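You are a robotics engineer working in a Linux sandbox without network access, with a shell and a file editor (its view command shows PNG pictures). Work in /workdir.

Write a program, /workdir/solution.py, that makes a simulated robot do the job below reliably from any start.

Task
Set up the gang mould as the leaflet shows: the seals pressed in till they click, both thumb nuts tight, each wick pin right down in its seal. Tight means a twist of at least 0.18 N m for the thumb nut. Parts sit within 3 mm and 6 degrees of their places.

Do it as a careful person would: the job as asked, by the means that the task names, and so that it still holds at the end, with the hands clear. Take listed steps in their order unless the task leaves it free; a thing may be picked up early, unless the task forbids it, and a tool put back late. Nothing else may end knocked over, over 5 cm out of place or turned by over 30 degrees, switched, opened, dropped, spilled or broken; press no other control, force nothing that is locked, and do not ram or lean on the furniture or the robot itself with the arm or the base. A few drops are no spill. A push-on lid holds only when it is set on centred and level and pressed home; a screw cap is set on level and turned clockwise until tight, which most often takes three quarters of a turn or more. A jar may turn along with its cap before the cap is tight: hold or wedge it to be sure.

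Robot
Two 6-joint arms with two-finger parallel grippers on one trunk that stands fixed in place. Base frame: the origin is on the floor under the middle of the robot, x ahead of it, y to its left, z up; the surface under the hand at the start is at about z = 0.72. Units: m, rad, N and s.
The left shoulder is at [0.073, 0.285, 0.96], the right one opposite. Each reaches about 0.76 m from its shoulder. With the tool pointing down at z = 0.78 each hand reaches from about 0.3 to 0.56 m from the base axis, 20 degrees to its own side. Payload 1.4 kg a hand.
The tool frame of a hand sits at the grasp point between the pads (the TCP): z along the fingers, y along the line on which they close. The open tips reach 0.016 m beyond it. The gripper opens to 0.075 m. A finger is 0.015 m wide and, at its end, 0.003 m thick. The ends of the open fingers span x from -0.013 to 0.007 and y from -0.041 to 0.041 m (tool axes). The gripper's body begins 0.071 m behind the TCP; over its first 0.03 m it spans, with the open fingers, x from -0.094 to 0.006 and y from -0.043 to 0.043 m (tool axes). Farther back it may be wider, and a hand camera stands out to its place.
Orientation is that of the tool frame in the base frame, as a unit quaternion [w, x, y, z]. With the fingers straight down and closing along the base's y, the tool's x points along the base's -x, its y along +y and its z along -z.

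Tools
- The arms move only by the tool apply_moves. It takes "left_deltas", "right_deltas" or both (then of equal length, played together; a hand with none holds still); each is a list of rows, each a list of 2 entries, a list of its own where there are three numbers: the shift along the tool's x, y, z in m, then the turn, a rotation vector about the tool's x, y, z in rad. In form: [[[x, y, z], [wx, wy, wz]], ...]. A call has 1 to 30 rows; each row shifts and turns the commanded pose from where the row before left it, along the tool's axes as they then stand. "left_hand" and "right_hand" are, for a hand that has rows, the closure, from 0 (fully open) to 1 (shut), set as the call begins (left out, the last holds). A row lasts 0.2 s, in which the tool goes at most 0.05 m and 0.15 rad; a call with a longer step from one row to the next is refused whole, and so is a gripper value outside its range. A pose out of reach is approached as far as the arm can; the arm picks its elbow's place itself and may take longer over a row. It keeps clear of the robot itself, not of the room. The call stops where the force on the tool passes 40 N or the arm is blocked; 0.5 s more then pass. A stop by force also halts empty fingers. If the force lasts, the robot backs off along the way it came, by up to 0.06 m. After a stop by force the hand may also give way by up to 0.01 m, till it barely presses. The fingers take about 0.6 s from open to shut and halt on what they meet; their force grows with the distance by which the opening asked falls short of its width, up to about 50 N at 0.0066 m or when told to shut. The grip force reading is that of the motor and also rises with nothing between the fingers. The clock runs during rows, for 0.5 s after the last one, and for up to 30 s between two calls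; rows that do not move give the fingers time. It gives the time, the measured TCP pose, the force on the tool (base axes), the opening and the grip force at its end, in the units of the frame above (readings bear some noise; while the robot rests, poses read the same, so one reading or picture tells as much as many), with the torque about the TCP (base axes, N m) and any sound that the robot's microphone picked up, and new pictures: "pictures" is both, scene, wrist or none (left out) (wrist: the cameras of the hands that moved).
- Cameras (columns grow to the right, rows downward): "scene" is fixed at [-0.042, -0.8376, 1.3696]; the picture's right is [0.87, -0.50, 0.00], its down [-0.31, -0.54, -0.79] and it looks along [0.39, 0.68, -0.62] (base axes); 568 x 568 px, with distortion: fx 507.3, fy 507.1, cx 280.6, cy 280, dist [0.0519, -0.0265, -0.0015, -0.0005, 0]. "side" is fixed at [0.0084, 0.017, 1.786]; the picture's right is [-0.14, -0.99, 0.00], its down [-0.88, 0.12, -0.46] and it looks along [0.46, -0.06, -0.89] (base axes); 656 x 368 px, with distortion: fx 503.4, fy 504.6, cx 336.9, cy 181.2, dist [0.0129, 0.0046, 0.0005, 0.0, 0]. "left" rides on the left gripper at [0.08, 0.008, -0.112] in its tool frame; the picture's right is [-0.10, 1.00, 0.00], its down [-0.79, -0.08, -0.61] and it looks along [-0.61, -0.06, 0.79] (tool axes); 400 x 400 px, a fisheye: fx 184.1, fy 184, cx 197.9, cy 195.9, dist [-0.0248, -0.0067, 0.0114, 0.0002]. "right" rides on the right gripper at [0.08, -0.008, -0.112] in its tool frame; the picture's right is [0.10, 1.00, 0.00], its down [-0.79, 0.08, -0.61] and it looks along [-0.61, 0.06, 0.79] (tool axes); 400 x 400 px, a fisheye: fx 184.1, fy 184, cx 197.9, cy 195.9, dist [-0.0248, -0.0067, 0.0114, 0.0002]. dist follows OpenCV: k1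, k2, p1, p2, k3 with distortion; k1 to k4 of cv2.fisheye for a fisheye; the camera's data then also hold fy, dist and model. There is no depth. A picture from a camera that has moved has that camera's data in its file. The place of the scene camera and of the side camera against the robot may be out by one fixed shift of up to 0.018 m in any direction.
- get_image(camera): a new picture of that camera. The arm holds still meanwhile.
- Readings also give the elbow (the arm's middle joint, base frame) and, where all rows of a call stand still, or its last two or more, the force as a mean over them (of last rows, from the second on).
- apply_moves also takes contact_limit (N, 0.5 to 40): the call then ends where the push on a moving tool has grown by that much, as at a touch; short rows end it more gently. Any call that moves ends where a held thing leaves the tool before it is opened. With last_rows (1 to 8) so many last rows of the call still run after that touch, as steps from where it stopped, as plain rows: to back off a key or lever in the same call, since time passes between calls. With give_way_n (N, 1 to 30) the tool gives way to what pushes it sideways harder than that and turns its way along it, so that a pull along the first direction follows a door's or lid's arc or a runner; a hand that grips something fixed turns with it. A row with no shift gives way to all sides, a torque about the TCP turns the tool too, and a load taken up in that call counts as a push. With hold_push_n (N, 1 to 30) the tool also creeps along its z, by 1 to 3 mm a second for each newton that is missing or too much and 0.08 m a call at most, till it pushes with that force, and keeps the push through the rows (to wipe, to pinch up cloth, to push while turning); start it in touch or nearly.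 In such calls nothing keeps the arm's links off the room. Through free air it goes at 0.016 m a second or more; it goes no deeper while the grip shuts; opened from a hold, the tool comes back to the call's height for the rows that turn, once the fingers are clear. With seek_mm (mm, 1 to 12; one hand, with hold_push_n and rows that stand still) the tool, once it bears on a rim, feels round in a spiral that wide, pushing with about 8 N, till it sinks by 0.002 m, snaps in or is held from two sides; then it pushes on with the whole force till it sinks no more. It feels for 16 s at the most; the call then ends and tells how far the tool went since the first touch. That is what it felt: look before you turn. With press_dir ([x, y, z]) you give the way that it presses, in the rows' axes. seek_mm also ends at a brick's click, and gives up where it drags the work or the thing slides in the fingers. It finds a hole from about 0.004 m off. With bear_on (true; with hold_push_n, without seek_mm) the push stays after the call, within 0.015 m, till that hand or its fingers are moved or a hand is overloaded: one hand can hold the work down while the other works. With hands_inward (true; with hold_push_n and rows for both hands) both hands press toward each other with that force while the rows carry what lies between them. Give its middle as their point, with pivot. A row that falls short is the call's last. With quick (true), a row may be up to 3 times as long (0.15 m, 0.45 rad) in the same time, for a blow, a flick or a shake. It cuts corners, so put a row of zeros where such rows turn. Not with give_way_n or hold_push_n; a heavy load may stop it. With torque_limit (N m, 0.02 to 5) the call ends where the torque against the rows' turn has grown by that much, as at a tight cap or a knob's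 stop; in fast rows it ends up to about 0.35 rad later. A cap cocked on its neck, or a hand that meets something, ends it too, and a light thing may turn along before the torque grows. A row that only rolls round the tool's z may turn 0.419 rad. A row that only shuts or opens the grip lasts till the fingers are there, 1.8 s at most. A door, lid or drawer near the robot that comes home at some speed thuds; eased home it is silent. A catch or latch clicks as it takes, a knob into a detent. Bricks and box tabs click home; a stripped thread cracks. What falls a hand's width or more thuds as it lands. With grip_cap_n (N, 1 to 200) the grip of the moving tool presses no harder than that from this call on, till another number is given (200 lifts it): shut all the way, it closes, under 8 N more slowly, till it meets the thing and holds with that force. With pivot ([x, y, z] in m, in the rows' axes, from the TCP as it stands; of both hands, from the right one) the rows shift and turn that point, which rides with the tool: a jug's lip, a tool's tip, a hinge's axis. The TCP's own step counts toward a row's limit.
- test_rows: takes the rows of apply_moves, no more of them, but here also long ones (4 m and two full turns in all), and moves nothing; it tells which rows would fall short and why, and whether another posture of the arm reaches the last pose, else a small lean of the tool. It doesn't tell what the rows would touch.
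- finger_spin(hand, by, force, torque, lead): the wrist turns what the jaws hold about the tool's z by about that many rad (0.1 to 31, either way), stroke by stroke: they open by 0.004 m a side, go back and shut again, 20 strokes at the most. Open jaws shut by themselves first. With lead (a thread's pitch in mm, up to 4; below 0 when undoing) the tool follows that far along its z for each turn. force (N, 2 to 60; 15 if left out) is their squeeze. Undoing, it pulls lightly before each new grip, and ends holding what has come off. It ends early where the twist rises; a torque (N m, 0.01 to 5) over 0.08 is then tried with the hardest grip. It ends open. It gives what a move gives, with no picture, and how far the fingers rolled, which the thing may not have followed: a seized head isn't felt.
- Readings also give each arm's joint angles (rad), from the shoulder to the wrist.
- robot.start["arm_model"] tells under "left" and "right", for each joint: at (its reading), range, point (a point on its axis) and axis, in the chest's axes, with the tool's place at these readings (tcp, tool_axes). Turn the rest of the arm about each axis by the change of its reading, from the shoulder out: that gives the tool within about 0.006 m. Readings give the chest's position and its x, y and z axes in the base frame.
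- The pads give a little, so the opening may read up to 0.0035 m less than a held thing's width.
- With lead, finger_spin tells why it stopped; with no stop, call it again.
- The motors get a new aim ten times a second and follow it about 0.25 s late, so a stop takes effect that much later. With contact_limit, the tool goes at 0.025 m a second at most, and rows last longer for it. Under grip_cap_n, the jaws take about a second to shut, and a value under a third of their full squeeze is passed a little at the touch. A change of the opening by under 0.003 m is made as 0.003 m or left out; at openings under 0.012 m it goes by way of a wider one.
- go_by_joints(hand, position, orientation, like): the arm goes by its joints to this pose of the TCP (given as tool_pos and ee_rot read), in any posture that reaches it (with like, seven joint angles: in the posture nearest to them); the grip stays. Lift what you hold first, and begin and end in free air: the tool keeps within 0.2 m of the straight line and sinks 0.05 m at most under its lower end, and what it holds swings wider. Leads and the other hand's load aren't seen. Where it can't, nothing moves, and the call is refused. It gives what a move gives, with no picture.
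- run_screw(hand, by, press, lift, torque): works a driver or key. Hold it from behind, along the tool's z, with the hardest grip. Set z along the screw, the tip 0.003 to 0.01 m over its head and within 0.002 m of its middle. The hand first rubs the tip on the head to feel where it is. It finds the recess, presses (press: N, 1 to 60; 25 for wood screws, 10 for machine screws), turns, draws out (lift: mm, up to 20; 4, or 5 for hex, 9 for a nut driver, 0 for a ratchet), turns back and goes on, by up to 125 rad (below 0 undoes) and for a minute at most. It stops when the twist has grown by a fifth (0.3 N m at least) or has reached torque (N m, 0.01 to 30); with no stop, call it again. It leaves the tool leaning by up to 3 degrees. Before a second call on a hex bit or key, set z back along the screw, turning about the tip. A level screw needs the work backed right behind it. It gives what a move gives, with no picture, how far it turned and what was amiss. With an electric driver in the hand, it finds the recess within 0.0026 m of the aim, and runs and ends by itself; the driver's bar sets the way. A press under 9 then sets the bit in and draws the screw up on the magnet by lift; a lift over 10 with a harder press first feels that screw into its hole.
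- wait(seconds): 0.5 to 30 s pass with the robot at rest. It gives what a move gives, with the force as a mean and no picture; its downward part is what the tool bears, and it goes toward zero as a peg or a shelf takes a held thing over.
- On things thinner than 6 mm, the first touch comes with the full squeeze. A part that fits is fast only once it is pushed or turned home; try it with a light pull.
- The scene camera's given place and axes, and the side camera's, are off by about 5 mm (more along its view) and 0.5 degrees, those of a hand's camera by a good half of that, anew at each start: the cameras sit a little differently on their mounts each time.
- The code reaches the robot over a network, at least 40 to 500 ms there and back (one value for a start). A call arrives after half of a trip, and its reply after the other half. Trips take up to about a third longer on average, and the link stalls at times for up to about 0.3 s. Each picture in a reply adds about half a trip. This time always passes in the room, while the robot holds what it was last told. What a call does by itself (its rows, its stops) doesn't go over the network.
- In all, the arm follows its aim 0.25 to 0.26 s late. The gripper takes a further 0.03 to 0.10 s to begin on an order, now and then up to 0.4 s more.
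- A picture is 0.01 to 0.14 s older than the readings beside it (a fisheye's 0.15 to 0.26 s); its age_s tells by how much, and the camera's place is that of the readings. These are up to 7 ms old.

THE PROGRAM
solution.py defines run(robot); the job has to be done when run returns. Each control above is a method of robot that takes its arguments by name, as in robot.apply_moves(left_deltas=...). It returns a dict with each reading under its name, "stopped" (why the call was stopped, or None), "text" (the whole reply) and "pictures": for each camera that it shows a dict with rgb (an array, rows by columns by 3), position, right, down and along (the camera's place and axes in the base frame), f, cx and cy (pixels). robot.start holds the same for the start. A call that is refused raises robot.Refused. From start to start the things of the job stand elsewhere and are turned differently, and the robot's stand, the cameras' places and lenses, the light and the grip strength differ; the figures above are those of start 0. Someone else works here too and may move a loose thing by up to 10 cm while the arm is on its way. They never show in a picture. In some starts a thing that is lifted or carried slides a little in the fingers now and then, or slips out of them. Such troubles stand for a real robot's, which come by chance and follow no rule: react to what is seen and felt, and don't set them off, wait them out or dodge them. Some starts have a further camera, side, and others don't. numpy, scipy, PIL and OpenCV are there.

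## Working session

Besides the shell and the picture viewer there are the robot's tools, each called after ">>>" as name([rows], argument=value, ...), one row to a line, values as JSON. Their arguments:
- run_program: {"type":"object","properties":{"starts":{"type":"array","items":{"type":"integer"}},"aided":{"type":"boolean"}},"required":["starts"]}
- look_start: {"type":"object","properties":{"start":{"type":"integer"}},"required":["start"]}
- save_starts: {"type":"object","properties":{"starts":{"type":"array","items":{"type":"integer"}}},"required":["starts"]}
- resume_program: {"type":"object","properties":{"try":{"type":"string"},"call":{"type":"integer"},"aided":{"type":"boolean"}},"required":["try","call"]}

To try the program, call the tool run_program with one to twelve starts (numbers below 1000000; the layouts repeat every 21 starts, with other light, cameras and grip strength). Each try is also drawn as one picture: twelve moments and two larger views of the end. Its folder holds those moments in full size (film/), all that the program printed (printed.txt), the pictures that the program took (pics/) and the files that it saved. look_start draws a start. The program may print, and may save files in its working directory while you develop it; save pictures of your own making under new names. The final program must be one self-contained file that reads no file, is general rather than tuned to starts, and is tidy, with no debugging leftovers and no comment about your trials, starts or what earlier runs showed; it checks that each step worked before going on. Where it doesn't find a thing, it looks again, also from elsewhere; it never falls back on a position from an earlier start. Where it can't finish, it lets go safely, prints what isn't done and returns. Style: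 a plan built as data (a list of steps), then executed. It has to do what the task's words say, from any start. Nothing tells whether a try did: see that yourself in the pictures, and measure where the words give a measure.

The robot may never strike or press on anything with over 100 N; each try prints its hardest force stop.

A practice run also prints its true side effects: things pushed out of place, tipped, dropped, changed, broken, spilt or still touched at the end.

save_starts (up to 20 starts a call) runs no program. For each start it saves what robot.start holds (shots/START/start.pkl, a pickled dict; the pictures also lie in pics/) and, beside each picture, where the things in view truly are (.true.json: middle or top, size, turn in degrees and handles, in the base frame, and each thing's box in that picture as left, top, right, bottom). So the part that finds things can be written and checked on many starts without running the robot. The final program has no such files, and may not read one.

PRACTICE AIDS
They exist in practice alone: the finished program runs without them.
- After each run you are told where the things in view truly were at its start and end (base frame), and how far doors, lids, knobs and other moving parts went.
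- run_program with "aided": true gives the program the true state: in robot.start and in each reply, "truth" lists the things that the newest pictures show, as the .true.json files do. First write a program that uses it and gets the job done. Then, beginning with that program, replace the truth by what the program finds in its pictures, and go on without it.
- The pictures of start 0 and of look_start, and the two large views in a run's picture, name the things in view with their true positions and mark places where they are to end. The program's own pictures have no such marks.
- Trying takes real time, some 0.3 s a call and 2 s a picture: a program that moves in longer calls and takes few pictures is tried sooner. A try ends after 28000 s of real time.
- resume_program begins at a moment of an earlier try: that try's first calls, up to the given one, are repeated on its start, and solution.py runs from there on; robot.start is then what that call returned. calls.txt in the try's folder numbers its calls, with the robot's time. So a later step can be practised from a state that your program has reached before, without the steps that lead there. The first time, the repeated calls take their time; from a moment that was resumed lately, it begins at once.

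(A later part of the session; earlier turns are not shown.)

View /workdir/tmp/a.png

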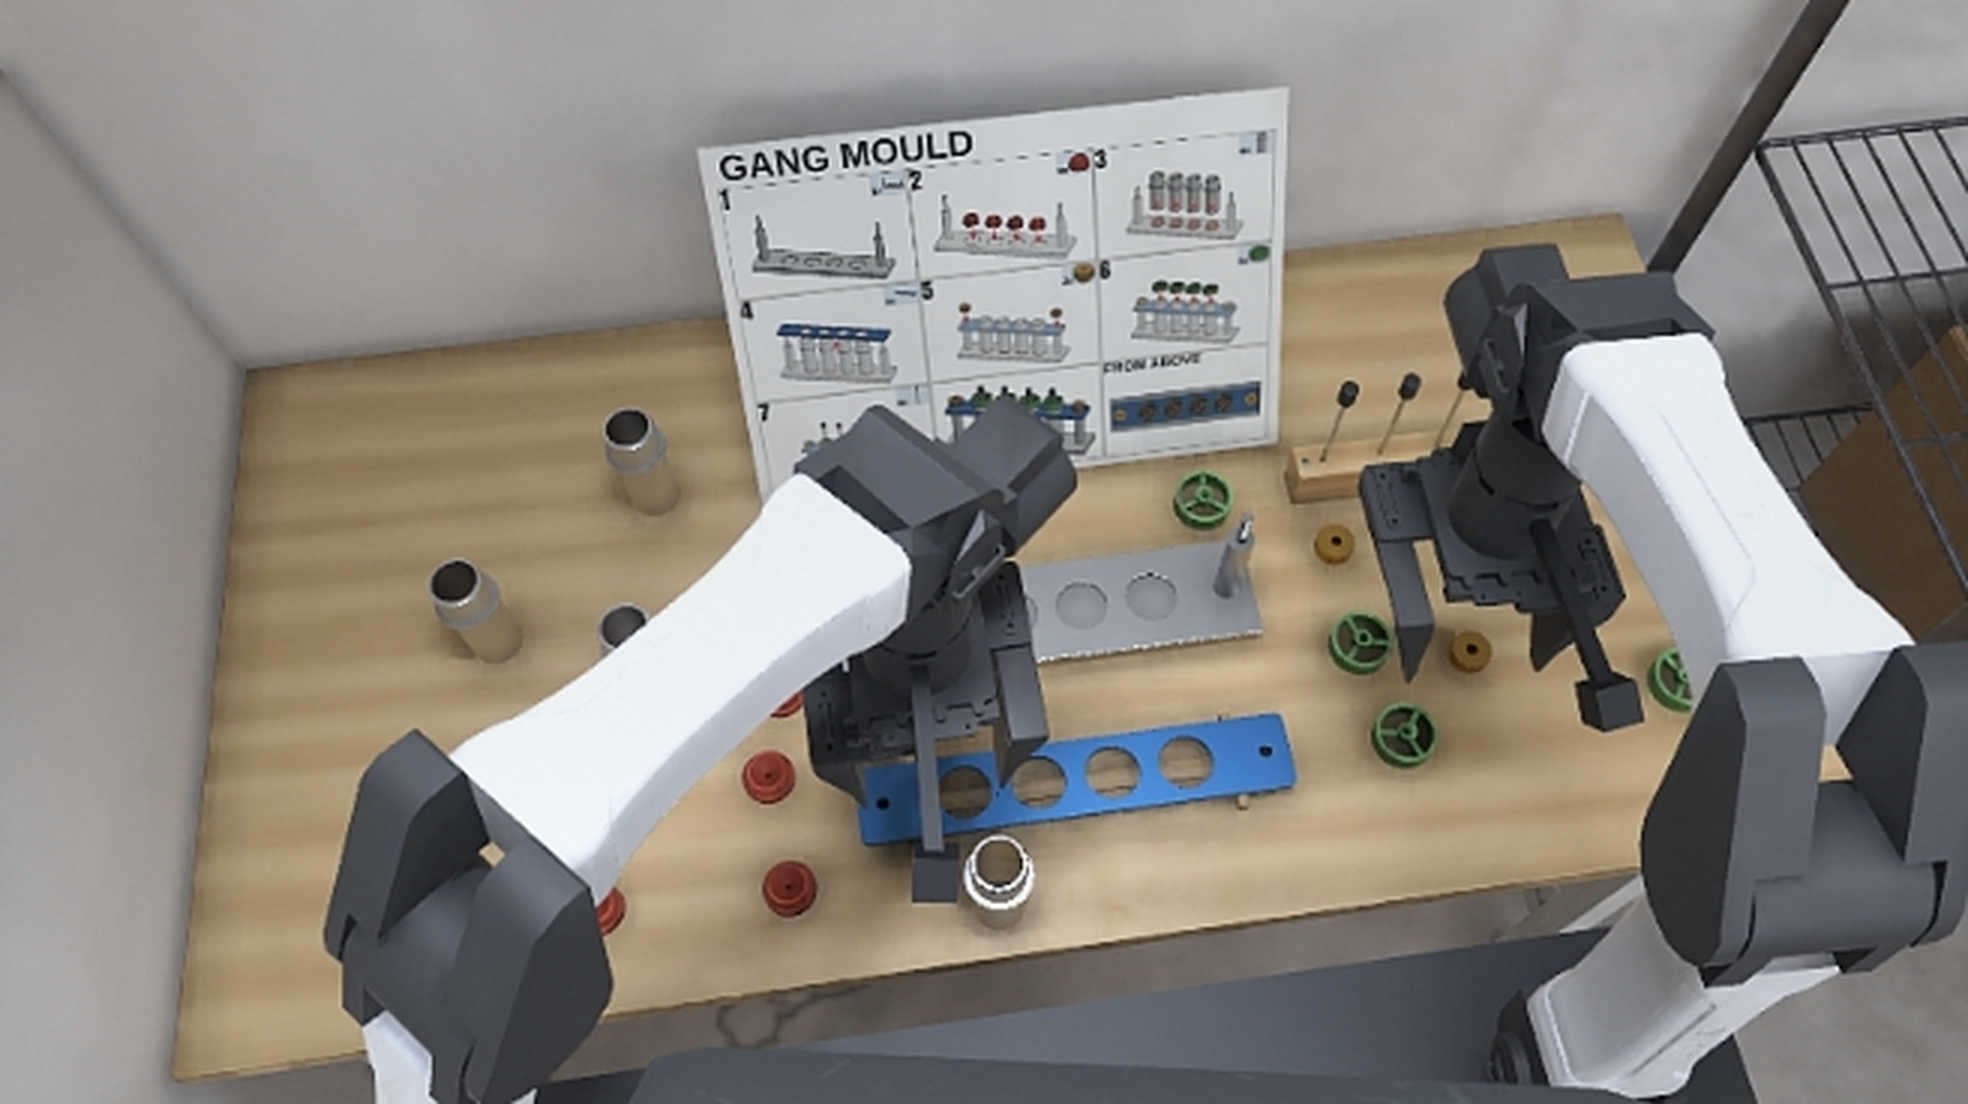

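View /workdir/tmp/b.png

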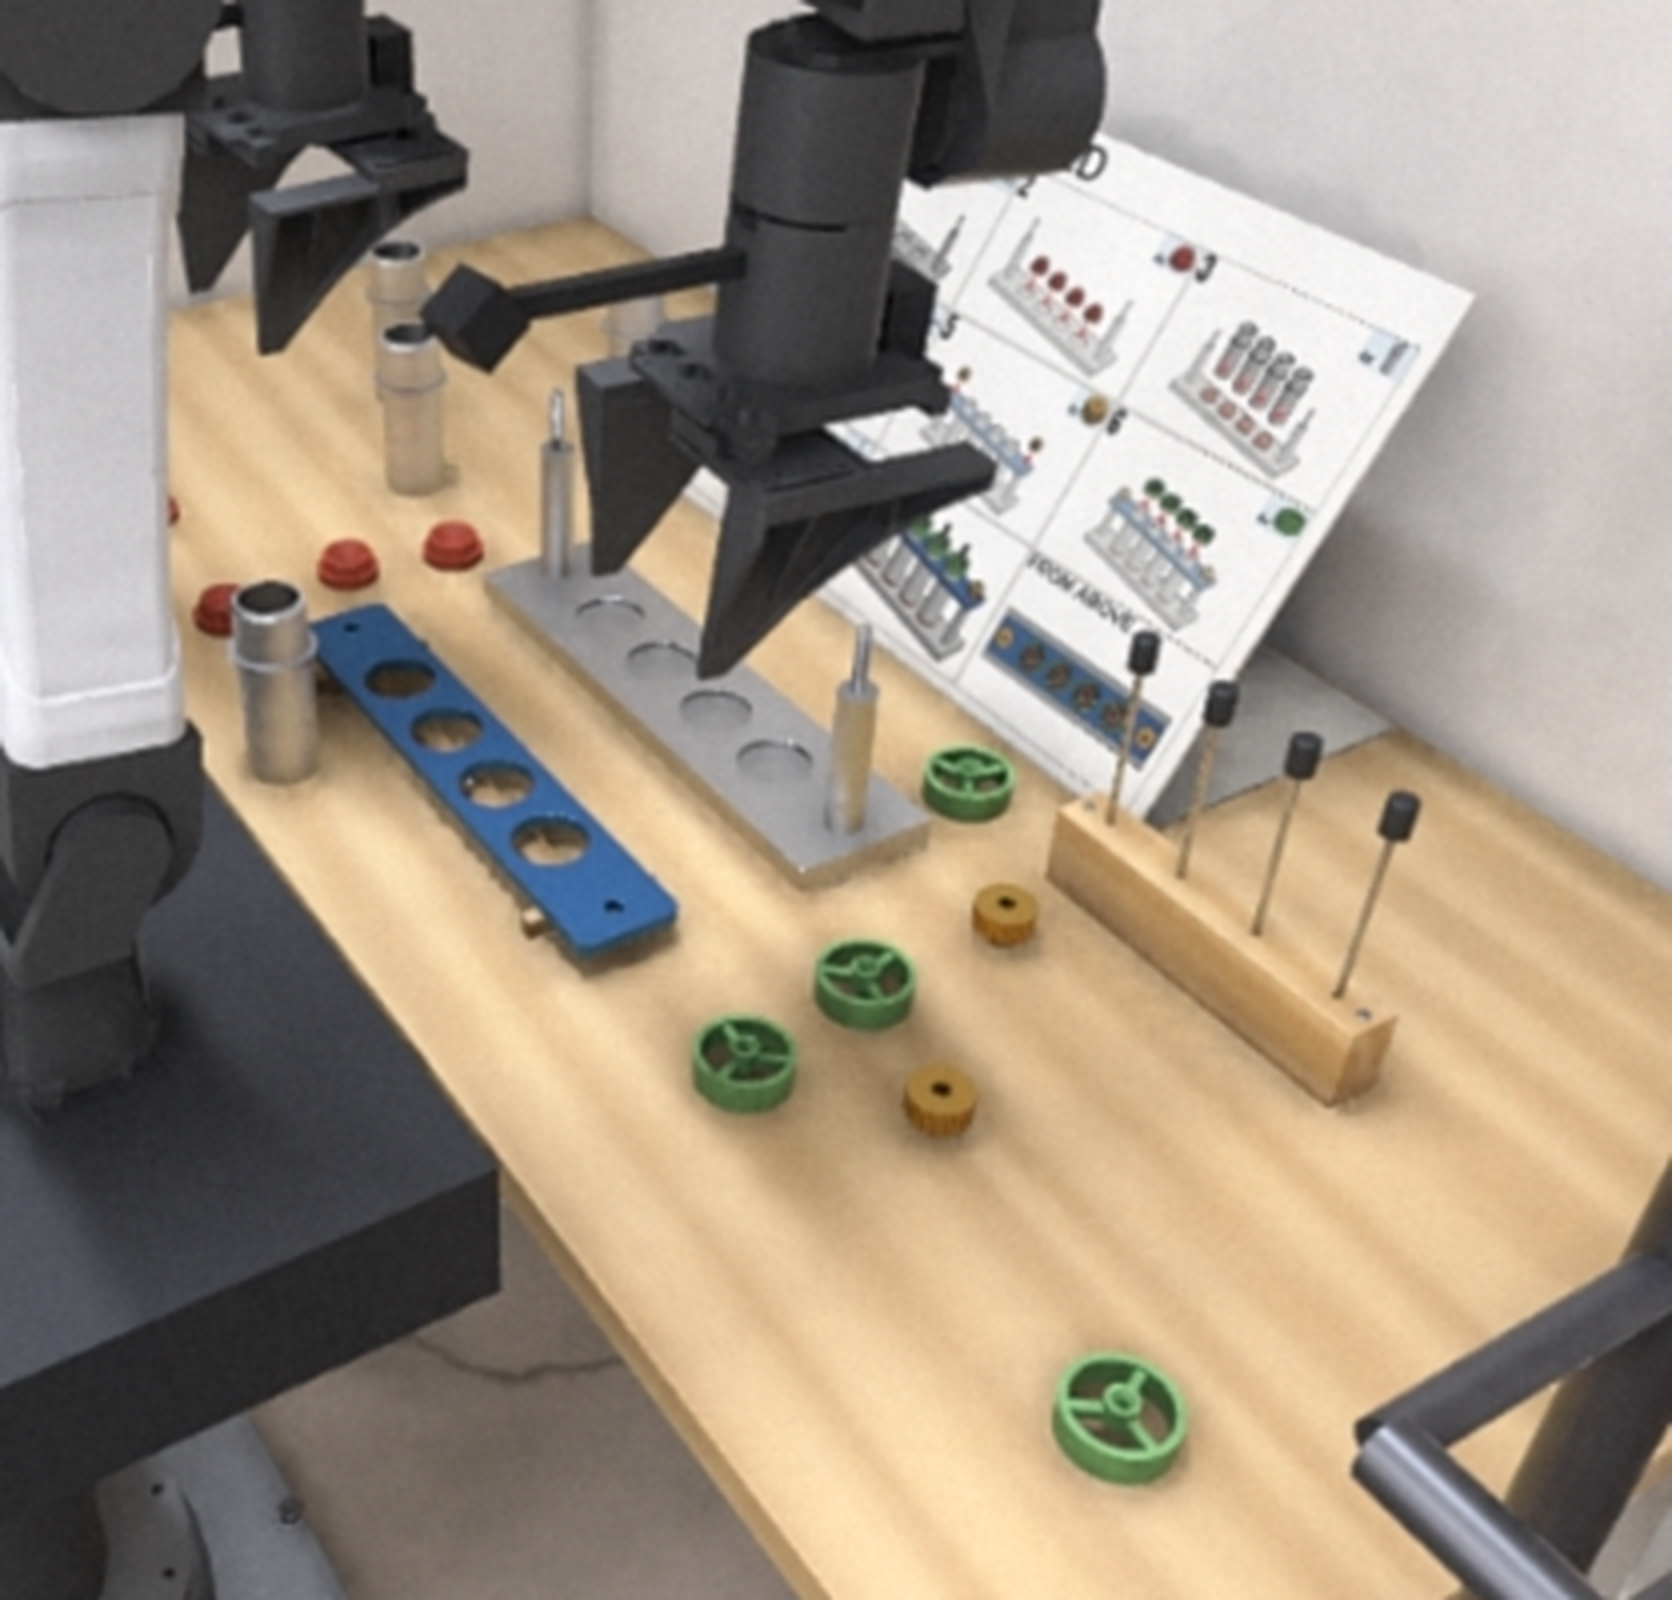

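```bash
cd /workdir; python3 -c "
from PIL import Image, ImageDraw
import os
for k,(a,b) in enumerate([(0,12),(12,24)]):
    W=Image.new('RGB',(568*4,568*3))
    for i in range(a,b):
        im=Image.open(f'shots/{i}/pics/000_scene.png').convert('RGB'); d=ImageDraw.Draw(im); d.text((5,5),str(i)+' '+str(im.size)+(' side' if os.path.exists(f'shots/{i}/pics/000_side.png') else ''),fill=(255,0,0))
        W.paste(im.resize((568,568)),(((i-a)%4)*568,((i-a)//4)*568))
    W.save(f'tmp/s{k}.png')
"
python3 -c "
import pickle,json,glob
import numpy as np
np.set_printoptions(precision=3,suppress=True,linewidth=200)
for i in range(40):
    d=pickle.load(open(f'shots/{i}/start.pkl','rb'))
    p=d['pictures']
    print(i,d['left_tool_pos'],d['right_tool_pos'],d['chest position'],list(p),p['scene']['position'],p['scene']['rgb'].shape,p['scene']['f'],p['left']['f'],p['left']['rgb'].shape,p['left']['model'], p['side']['position'] if 'side' in p else '')
"
```

```text
0 [0.2735, 0.0124, 0.9718] [0.3045, -0.3072, 0.9714] [0.0001, -0.0001, 0.9601] ['scene', 'right', 'left', 'side'] [-0.042 -0.838  1.37 ] (568, 568, 3) 507.3 184.1 (400, 400, 3) fisheye [0.008 0.017 1.786]
1 [0.3065, 0.1302, 0.971] [0.2714, -0.4548, 0.969] [0.0001, 0.0, 0.9598] ['scene', 'right', 'left', 'side'] [ 0.599 -0.46   1.673] (568, 568, 3) 565.7 184.1 (400, 400, 3) fisheye [-0.119 -0.57   1.959]
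2 [0.3413, 0.1974, 0.9707] [0.2685, -0.457, 0.9693] [-0.0002, -0.0, 0.96] ['scene', 'right', 'left', 'side'] [ 0.541 -0.692  1.522] (568, 568, 3) 506.5 184.1 (400, 400, 3) fisheye [0.2   0.098 1.832]
3 [0.3209, 0.096, 0.9703] [0.2293, -0.4963, 0.97] [-0.0001, 0.0, 0.96] ['scene', 'right', 'left', 'side'] [ 0.229 -0.608  1.636] (568, 568, 3) 550.9 184.1 (400, 400, 3) fisheye [-0.377 -1.498  1.262]
4 [0.3173, 0.1012, 0.9714] [0.3431, -0.1953, 0.9705] [-0.0001, -0.0, 0.9602] ['scene', 'right', 'left', 'side'] [0.133 0.429 1.662] (568, 568, 3) 496.8 184.1 (400, 400, 3) fisheye [ 0.691 -0.483  1.661]
5 [0.3095, 0.1239, 0.9954] [0.3084, -0.1246, 0.9925] [0.0002, -0.0001, 0.96] ['scene', 'right', 'left', 'side'] [-0.285 -0.755  2.254] (568, 568, 3) 759.0 184.1 (400, 400, 3) fisheye [ 0.008 -0.818  1.149]
6 [0.3006, 0.1454, 1.0134] [0.2626, -0.4651, 0.9698] [-0.0001, 0.0, 0.96] ['scene', 'right', 'left', 'side'] [ 0.582 -0.25   1.786] (568, 568, 3) 475.4 184.1 (400, 400, 3) fisheye [-0.005  0.04   2.106]
7 [0.2728, 0.0228, 0.9719] [0.3112, -0.3125, 0.9712] [0.0, -0.0, 0.9601] ['scene', 'right', 'left', 'side'] [ 0.519 -0.687  1.647] (568, 568, 3) 469.4 184.1 (400, 400, 3) fisheye [-0.029 -0.394  2.098]
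8 [0.3319, 0.2128, 0.9949] [0.3206, -0.0894, 0.9697] [-0.0002, -0.0001, 0.9599] ['scene', 'right', 'left', 'side'] [-0.279 -0.717  2.283] (568, 568, 3) 759.0 184.1 (400, 400, 3) fisheye [ 0.115 -0.698  1.438]
9 [0.3067, 0.1355, 0.9708] [0.2568, -0.4735, 0.9952] [-0.0, -0.0001, 0.96] ['scene', 'right', 'left', 'side'] [-0.158 -1.074  2.122] (568, 568, 3) 759.0 184.1 (400, 400, 3) fisheye [ 0.619 -0.771  1.458]
10 [0.2866, 0.4272, 1.0027] [0.2337, -0.4997, 0.9703] [-0.0001, -0.0, 0.96] ['scene', 'right', 'left', 'side'] [ 0.742 -0.671  1.573] (568, 568, 3) 597.0 184.1 (400, 400, 3) fisheye [-0.021  0.129  2.136]
11 [0.3077, 0.1275, 1.0029] [0.2437, -0.4849, 0.9941] [0.0, -0.0001, 0.96] ['scene', 'right', 'left', 'side'] [ 0.578 -0.737  1.48 ] (568, 568, 3) 600.1 184.1 (400, 400, 3) fisheye [ 0.012 -0.868  1.052]
12 [0.2909, 0.4204, 0.9695] [0.2258, -0.5004, 1.0243] [-0.0, 0.0, 0.96] ['scene', 'right', 'left', 'side'] [ 0.436 -0.673  1.76 ] (568, 568, 3) 561.2 184.1 (400, 400, 3) fisheye [-0.328 -0.915  2.324]
13 [0.2464, 0.4818, 0.97] [0.2771, -0.4447, 0.9691] [0.0, -0.0002, 0.96] ['scene', 'right', 'left', 'side'] [-0.163 -1.086  2.213] (568, 568, 3) 759.0 184.1 (400, 400, 3) fisheye [ 0.094 -0.569  1.722]
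14 [0.2586, 0.4671, 0.9948] [0.2665, -0.4596, 0.9686] [0.0001, 0.0, 0.9602] ['scene', 'right', 'left', 'side'] [ 0.668 -0.529  1.635] (568, 568, 3) 481.9 184.1 (400, 400, 3) fisheye [ 0.019 -0.413  1.636]
15 [0.3167, 0.1085, 0.9706] [0.2378, -0.4924, 0.9699] [0.0, -0.0001, 0.9601] ['scene', 'right', 'left', 'side'] [0.586 0.208 2.155] (568, 568, 3) 626.9 184.1 (400, 400, 3) fisheye [ 0.161 -0.031  1.815]
16 [0.3019, 0.1412, 1.0003] [0.2789, -0.4399, 0.9683] [-0.0001, -0.0001, 0.9601] ['scene', 'right', 'left', 'side'] [0.063 0.483 1.698] (568, 568, 3) 474.6 184.1 (400, 400, 3) fisheye [-0.058 -0.283  2.142]
17 [0.2816, 0.4315, 0.9698] [0.3207, -0.2257, 0.9707] [-0.0, -0.0001, 0.96] ['scene', 'right', 'left', 'side'] [ 0.516 -0.752  1.554] (568, 568, 3) 576.4 184.1 (400, 400, 3) fisheye [0.192 0.122 1.845]
18 [0.2974, 0.4048, 0.9693] [0.213, -0.5141, 0.9703] [-0.0001, 0.0001, 0.96] ['scene', 'right', 'left', 'side'] [ 0.527 -0.757  1.551] (568, 568, 3) 570.7 184.1 (400, 400, 3) fisheye [-0.323 -1.103  2.051]
19 [0.2719, 0.0329, 0.9998] [0.2925, -0.2646, 0.9712] [0.0002, -0.0, 0.9599] ['scene', 'right', 'left', 'side'] [ 0.626 -0.745  1.537] (568, 568, 3) 557.2 184.1 (400, 400, 3) fisheye [ 0.037 -1.01   1.778]
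20 [0.271, -0.0241, 0.9718] [0.2356, -0.316, 0.9707] [-0.0, 0.0001, 0.9599] ['scene', 'right', 'left', 'side'] [ 0.609 -0.621  1.704] (568, 568, 3) 546.0 184.1 (400, 400, 3) fisheye [-0.187 -0.832  1.401]
21 [0.3031, 0.3918, 0.9697] [0.201, -0.5203, 0.971] [0.0001, 0.0002, 0.9599] ['scene', 'right', 'left', 'side'] [ 0.51  -0.649  1.671] (568, 568, 3) 569.5 184.1 (400, 400, 3) fisheye [-0.035  0.348  1.673]
22 [0.2959, 0.1539, 1.0027] [0.2691, -0.4511, 0.9679] [0.0001, 0.0002, 0.96] ['scene', 'right', 'left', 'side'] [ 0.608 -0.458  1.668] (568, 568, 3) 562.3 184.1 (400, 400, 3) fisheye [-0.    -0.431  1.656]
23 [0.2544, 0.4686, 1.0196] [0.2661, -0.4546, 0.9682] [0.0001, 0.0002, 0.9602] ['scene', 'right', 'left', 'side'] [ 0.713 -0.644  1.511] (568, 568, 3) 493.5 184.1 (400, 400, 3) fisheye [ 0.138 -0.15   1.806]
24 [0.2686, 0.0536, 0.9718] [0.3261, -0.2218, 0.971] [-0.0002, 0.0001, 0.96] ['scene', 'right', 'left', 'side'] [ 0.152 -0.676  1.46 ] (568, 568, 3) 481.9 184.1 (400, 400, 3) fisheye [0.087 0.197 1.78 ]
25 [0.309, 0.1238, 0.9712] [0.2479, -0.4796, 1.0093] [0.0001, 0.0, 0.96] ['scene', 'right', 'left', 'side'] [ 0.472 -0.609  1.622] (568, 568, 3) 590.5 184.1 (400, 400, 3) fisheye [0.14  0.446 1.622]
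26 [0.2985, 0.15, 0.9958] [0.2565, -0.4669, 1.0193] [0.0002, -0.0001, 0.96] ['scene', 'right', 'left', 'side'] [-0.096 -1.415  1.729] (568, 568, 3) 759.0 184.1 (400, 400, 3) fisheye [-1.212 -1.874  2.266]
27 [0.2626, 0.4636, 0.9688] [0.2636, -0.4667, 1.0188] [-0.0, -0.0001, 0.9601] ['scene', 'right', 'left', 'side'] [ 0.48  -0.705  1.517] (568, 568, 3) 602.0 184.1 (400, 400, 3) fisheye [0.156 0.492 1.66 ]
28 [0.2726, 0.0205, 0.9718] [0.1988, -0.5207, 0.9703] [-0.0, 0.0001, 0.96] ['scene', 'right', 'left', 'side'] [ 0.512 -0.797  1.547] (568, 568, 3) 537.0 184.1 (400, 400, 3) fisheye [ 0.034 -0.061  1.778]
29 [0.2896, 0.1653, 0.9995] [0.2867, -0.4308, 0.9687] [-0.0001, 0.0001, 0.9599] ['scene', 'right', 'left', 'side'] [ 0.542 -0.682  1.511] (568, 568, 3) 629.8 184.1 (400, 400, 3) fisheye [-0.827 -2.118  2.288]
30 [0.2627, 0.0724, 1.0111] [0.2567, -0.4735, 1.0292] [0.0001, -0.0, 0.9601] ['scene', 'right', 'left', 'side'] [ 0.614 -0.634  1.608] (568, 568, 3) 478.5 184.1 (400, 400, 3) fisheye [ 0.016 -0.102  2.139]
31 [0.2871, 0.4288, 0.9698] [0.2321, -0.4955, 1.0083] [0.0, -0.0001, 0.9601] ['scene', 'right', 'left', 'side'] [ 0.718 -0.716  1.54 ] (568, 568, 3) 600.8 184.1 (400, 400, 3) fisheye [0.209 0.019 1.85 ]
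32 [0.266, 0.0596, 1.0092] [0.3234, -0.2258, 0.9709] [0.0001, 0.0001, 0.96] ['scene', 'right', 'left', 'side'] [ 0.204 -0.684  1.493] (568, 568, 3) 516.3 184.1 (400, 400, 3) fisheye [-0.625 -1.728  1.737]
33 [0.2906, 0.4198, 0.9689] [0.226, -0.5001, 1.0301] [-0.0, 0.0001, 0.9599] ['scene', 'right', 'left', 'side'] [-0.569 -1.023  2.094] (568, 568, 3) 759.0 184.1 (400, 400, 3) fisheye [-0.086  0.4    1.723]
34 [0.2461, 0.4816, 0.9697] [0.2782, -0.4458, 0.9696] [-0.0001, 0.0001, 0.96] ['scene', 'right', 'left', 'side'] [-0.393 -1.694  2.223] (568, 568, 3) 759.0 184.1 (400, 400, 3) fisheye [-0.05  -0.938  1.827]
35 [0.2968, 0.1513, 1.0149] [0.2662, -0.4596, 0.9685] [0.0001, 0.0001, 0.96] ['scene', 'right', 'left', 'side'] [0.693 0.007 1.788] (568, 568, 3) 484.8 184.1 (400, 400, 3) fisheye [ 0.063 -0.009  2.123]
36 [0.2814, 0.4321, 0.9695] [0.2375, -0.4902, 0.9988] [-0.0, 0.0, 0.9601] ['scene', 'right', 'left', 'side'] [ 0.542 -0.646  1.579] (568, 568, 3) 577.4 184.1 (400, 400, 3) fisheye [-0.333 -0.552  1.83 ]
37 [0.3349, 0.2111, 0.971] [0.2795, -0.4408, 0.9689] [-0.0, 0.0, 0.96] ['scene', 'right', 'left', 'side'] [-0.119  0.519  1.569] (568, 568, 3) 446.4 184.1 (400, 400, 3) fisheye [-0.113 -0.83   1.129]
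38 [0.2843, 0.4328, 1.0174] [0.3256, -0.2188, 0.9709] [-0.0002, -0.0002, 0.96] ['scene', 'right', 'left', 'side'] [ 0.175 -0.784  1.472] (568, 568, 3) 601.9 184.1 (400, 400, 3) fisheye [-0.014 -1.366  1.905]
39 [0.2984, 0.4054, 0.9686] [0.3153, -0.2795, 0.9712] [-0.0001, -0.0, 0.9599] ['scene', 'right', 'left', 'side'] [-0.457 -0.881  2.138] (568, 568, 3) 759.0 184.1 (400, 400, 3) fisheye [-0.028 -0.219  2.139]
```

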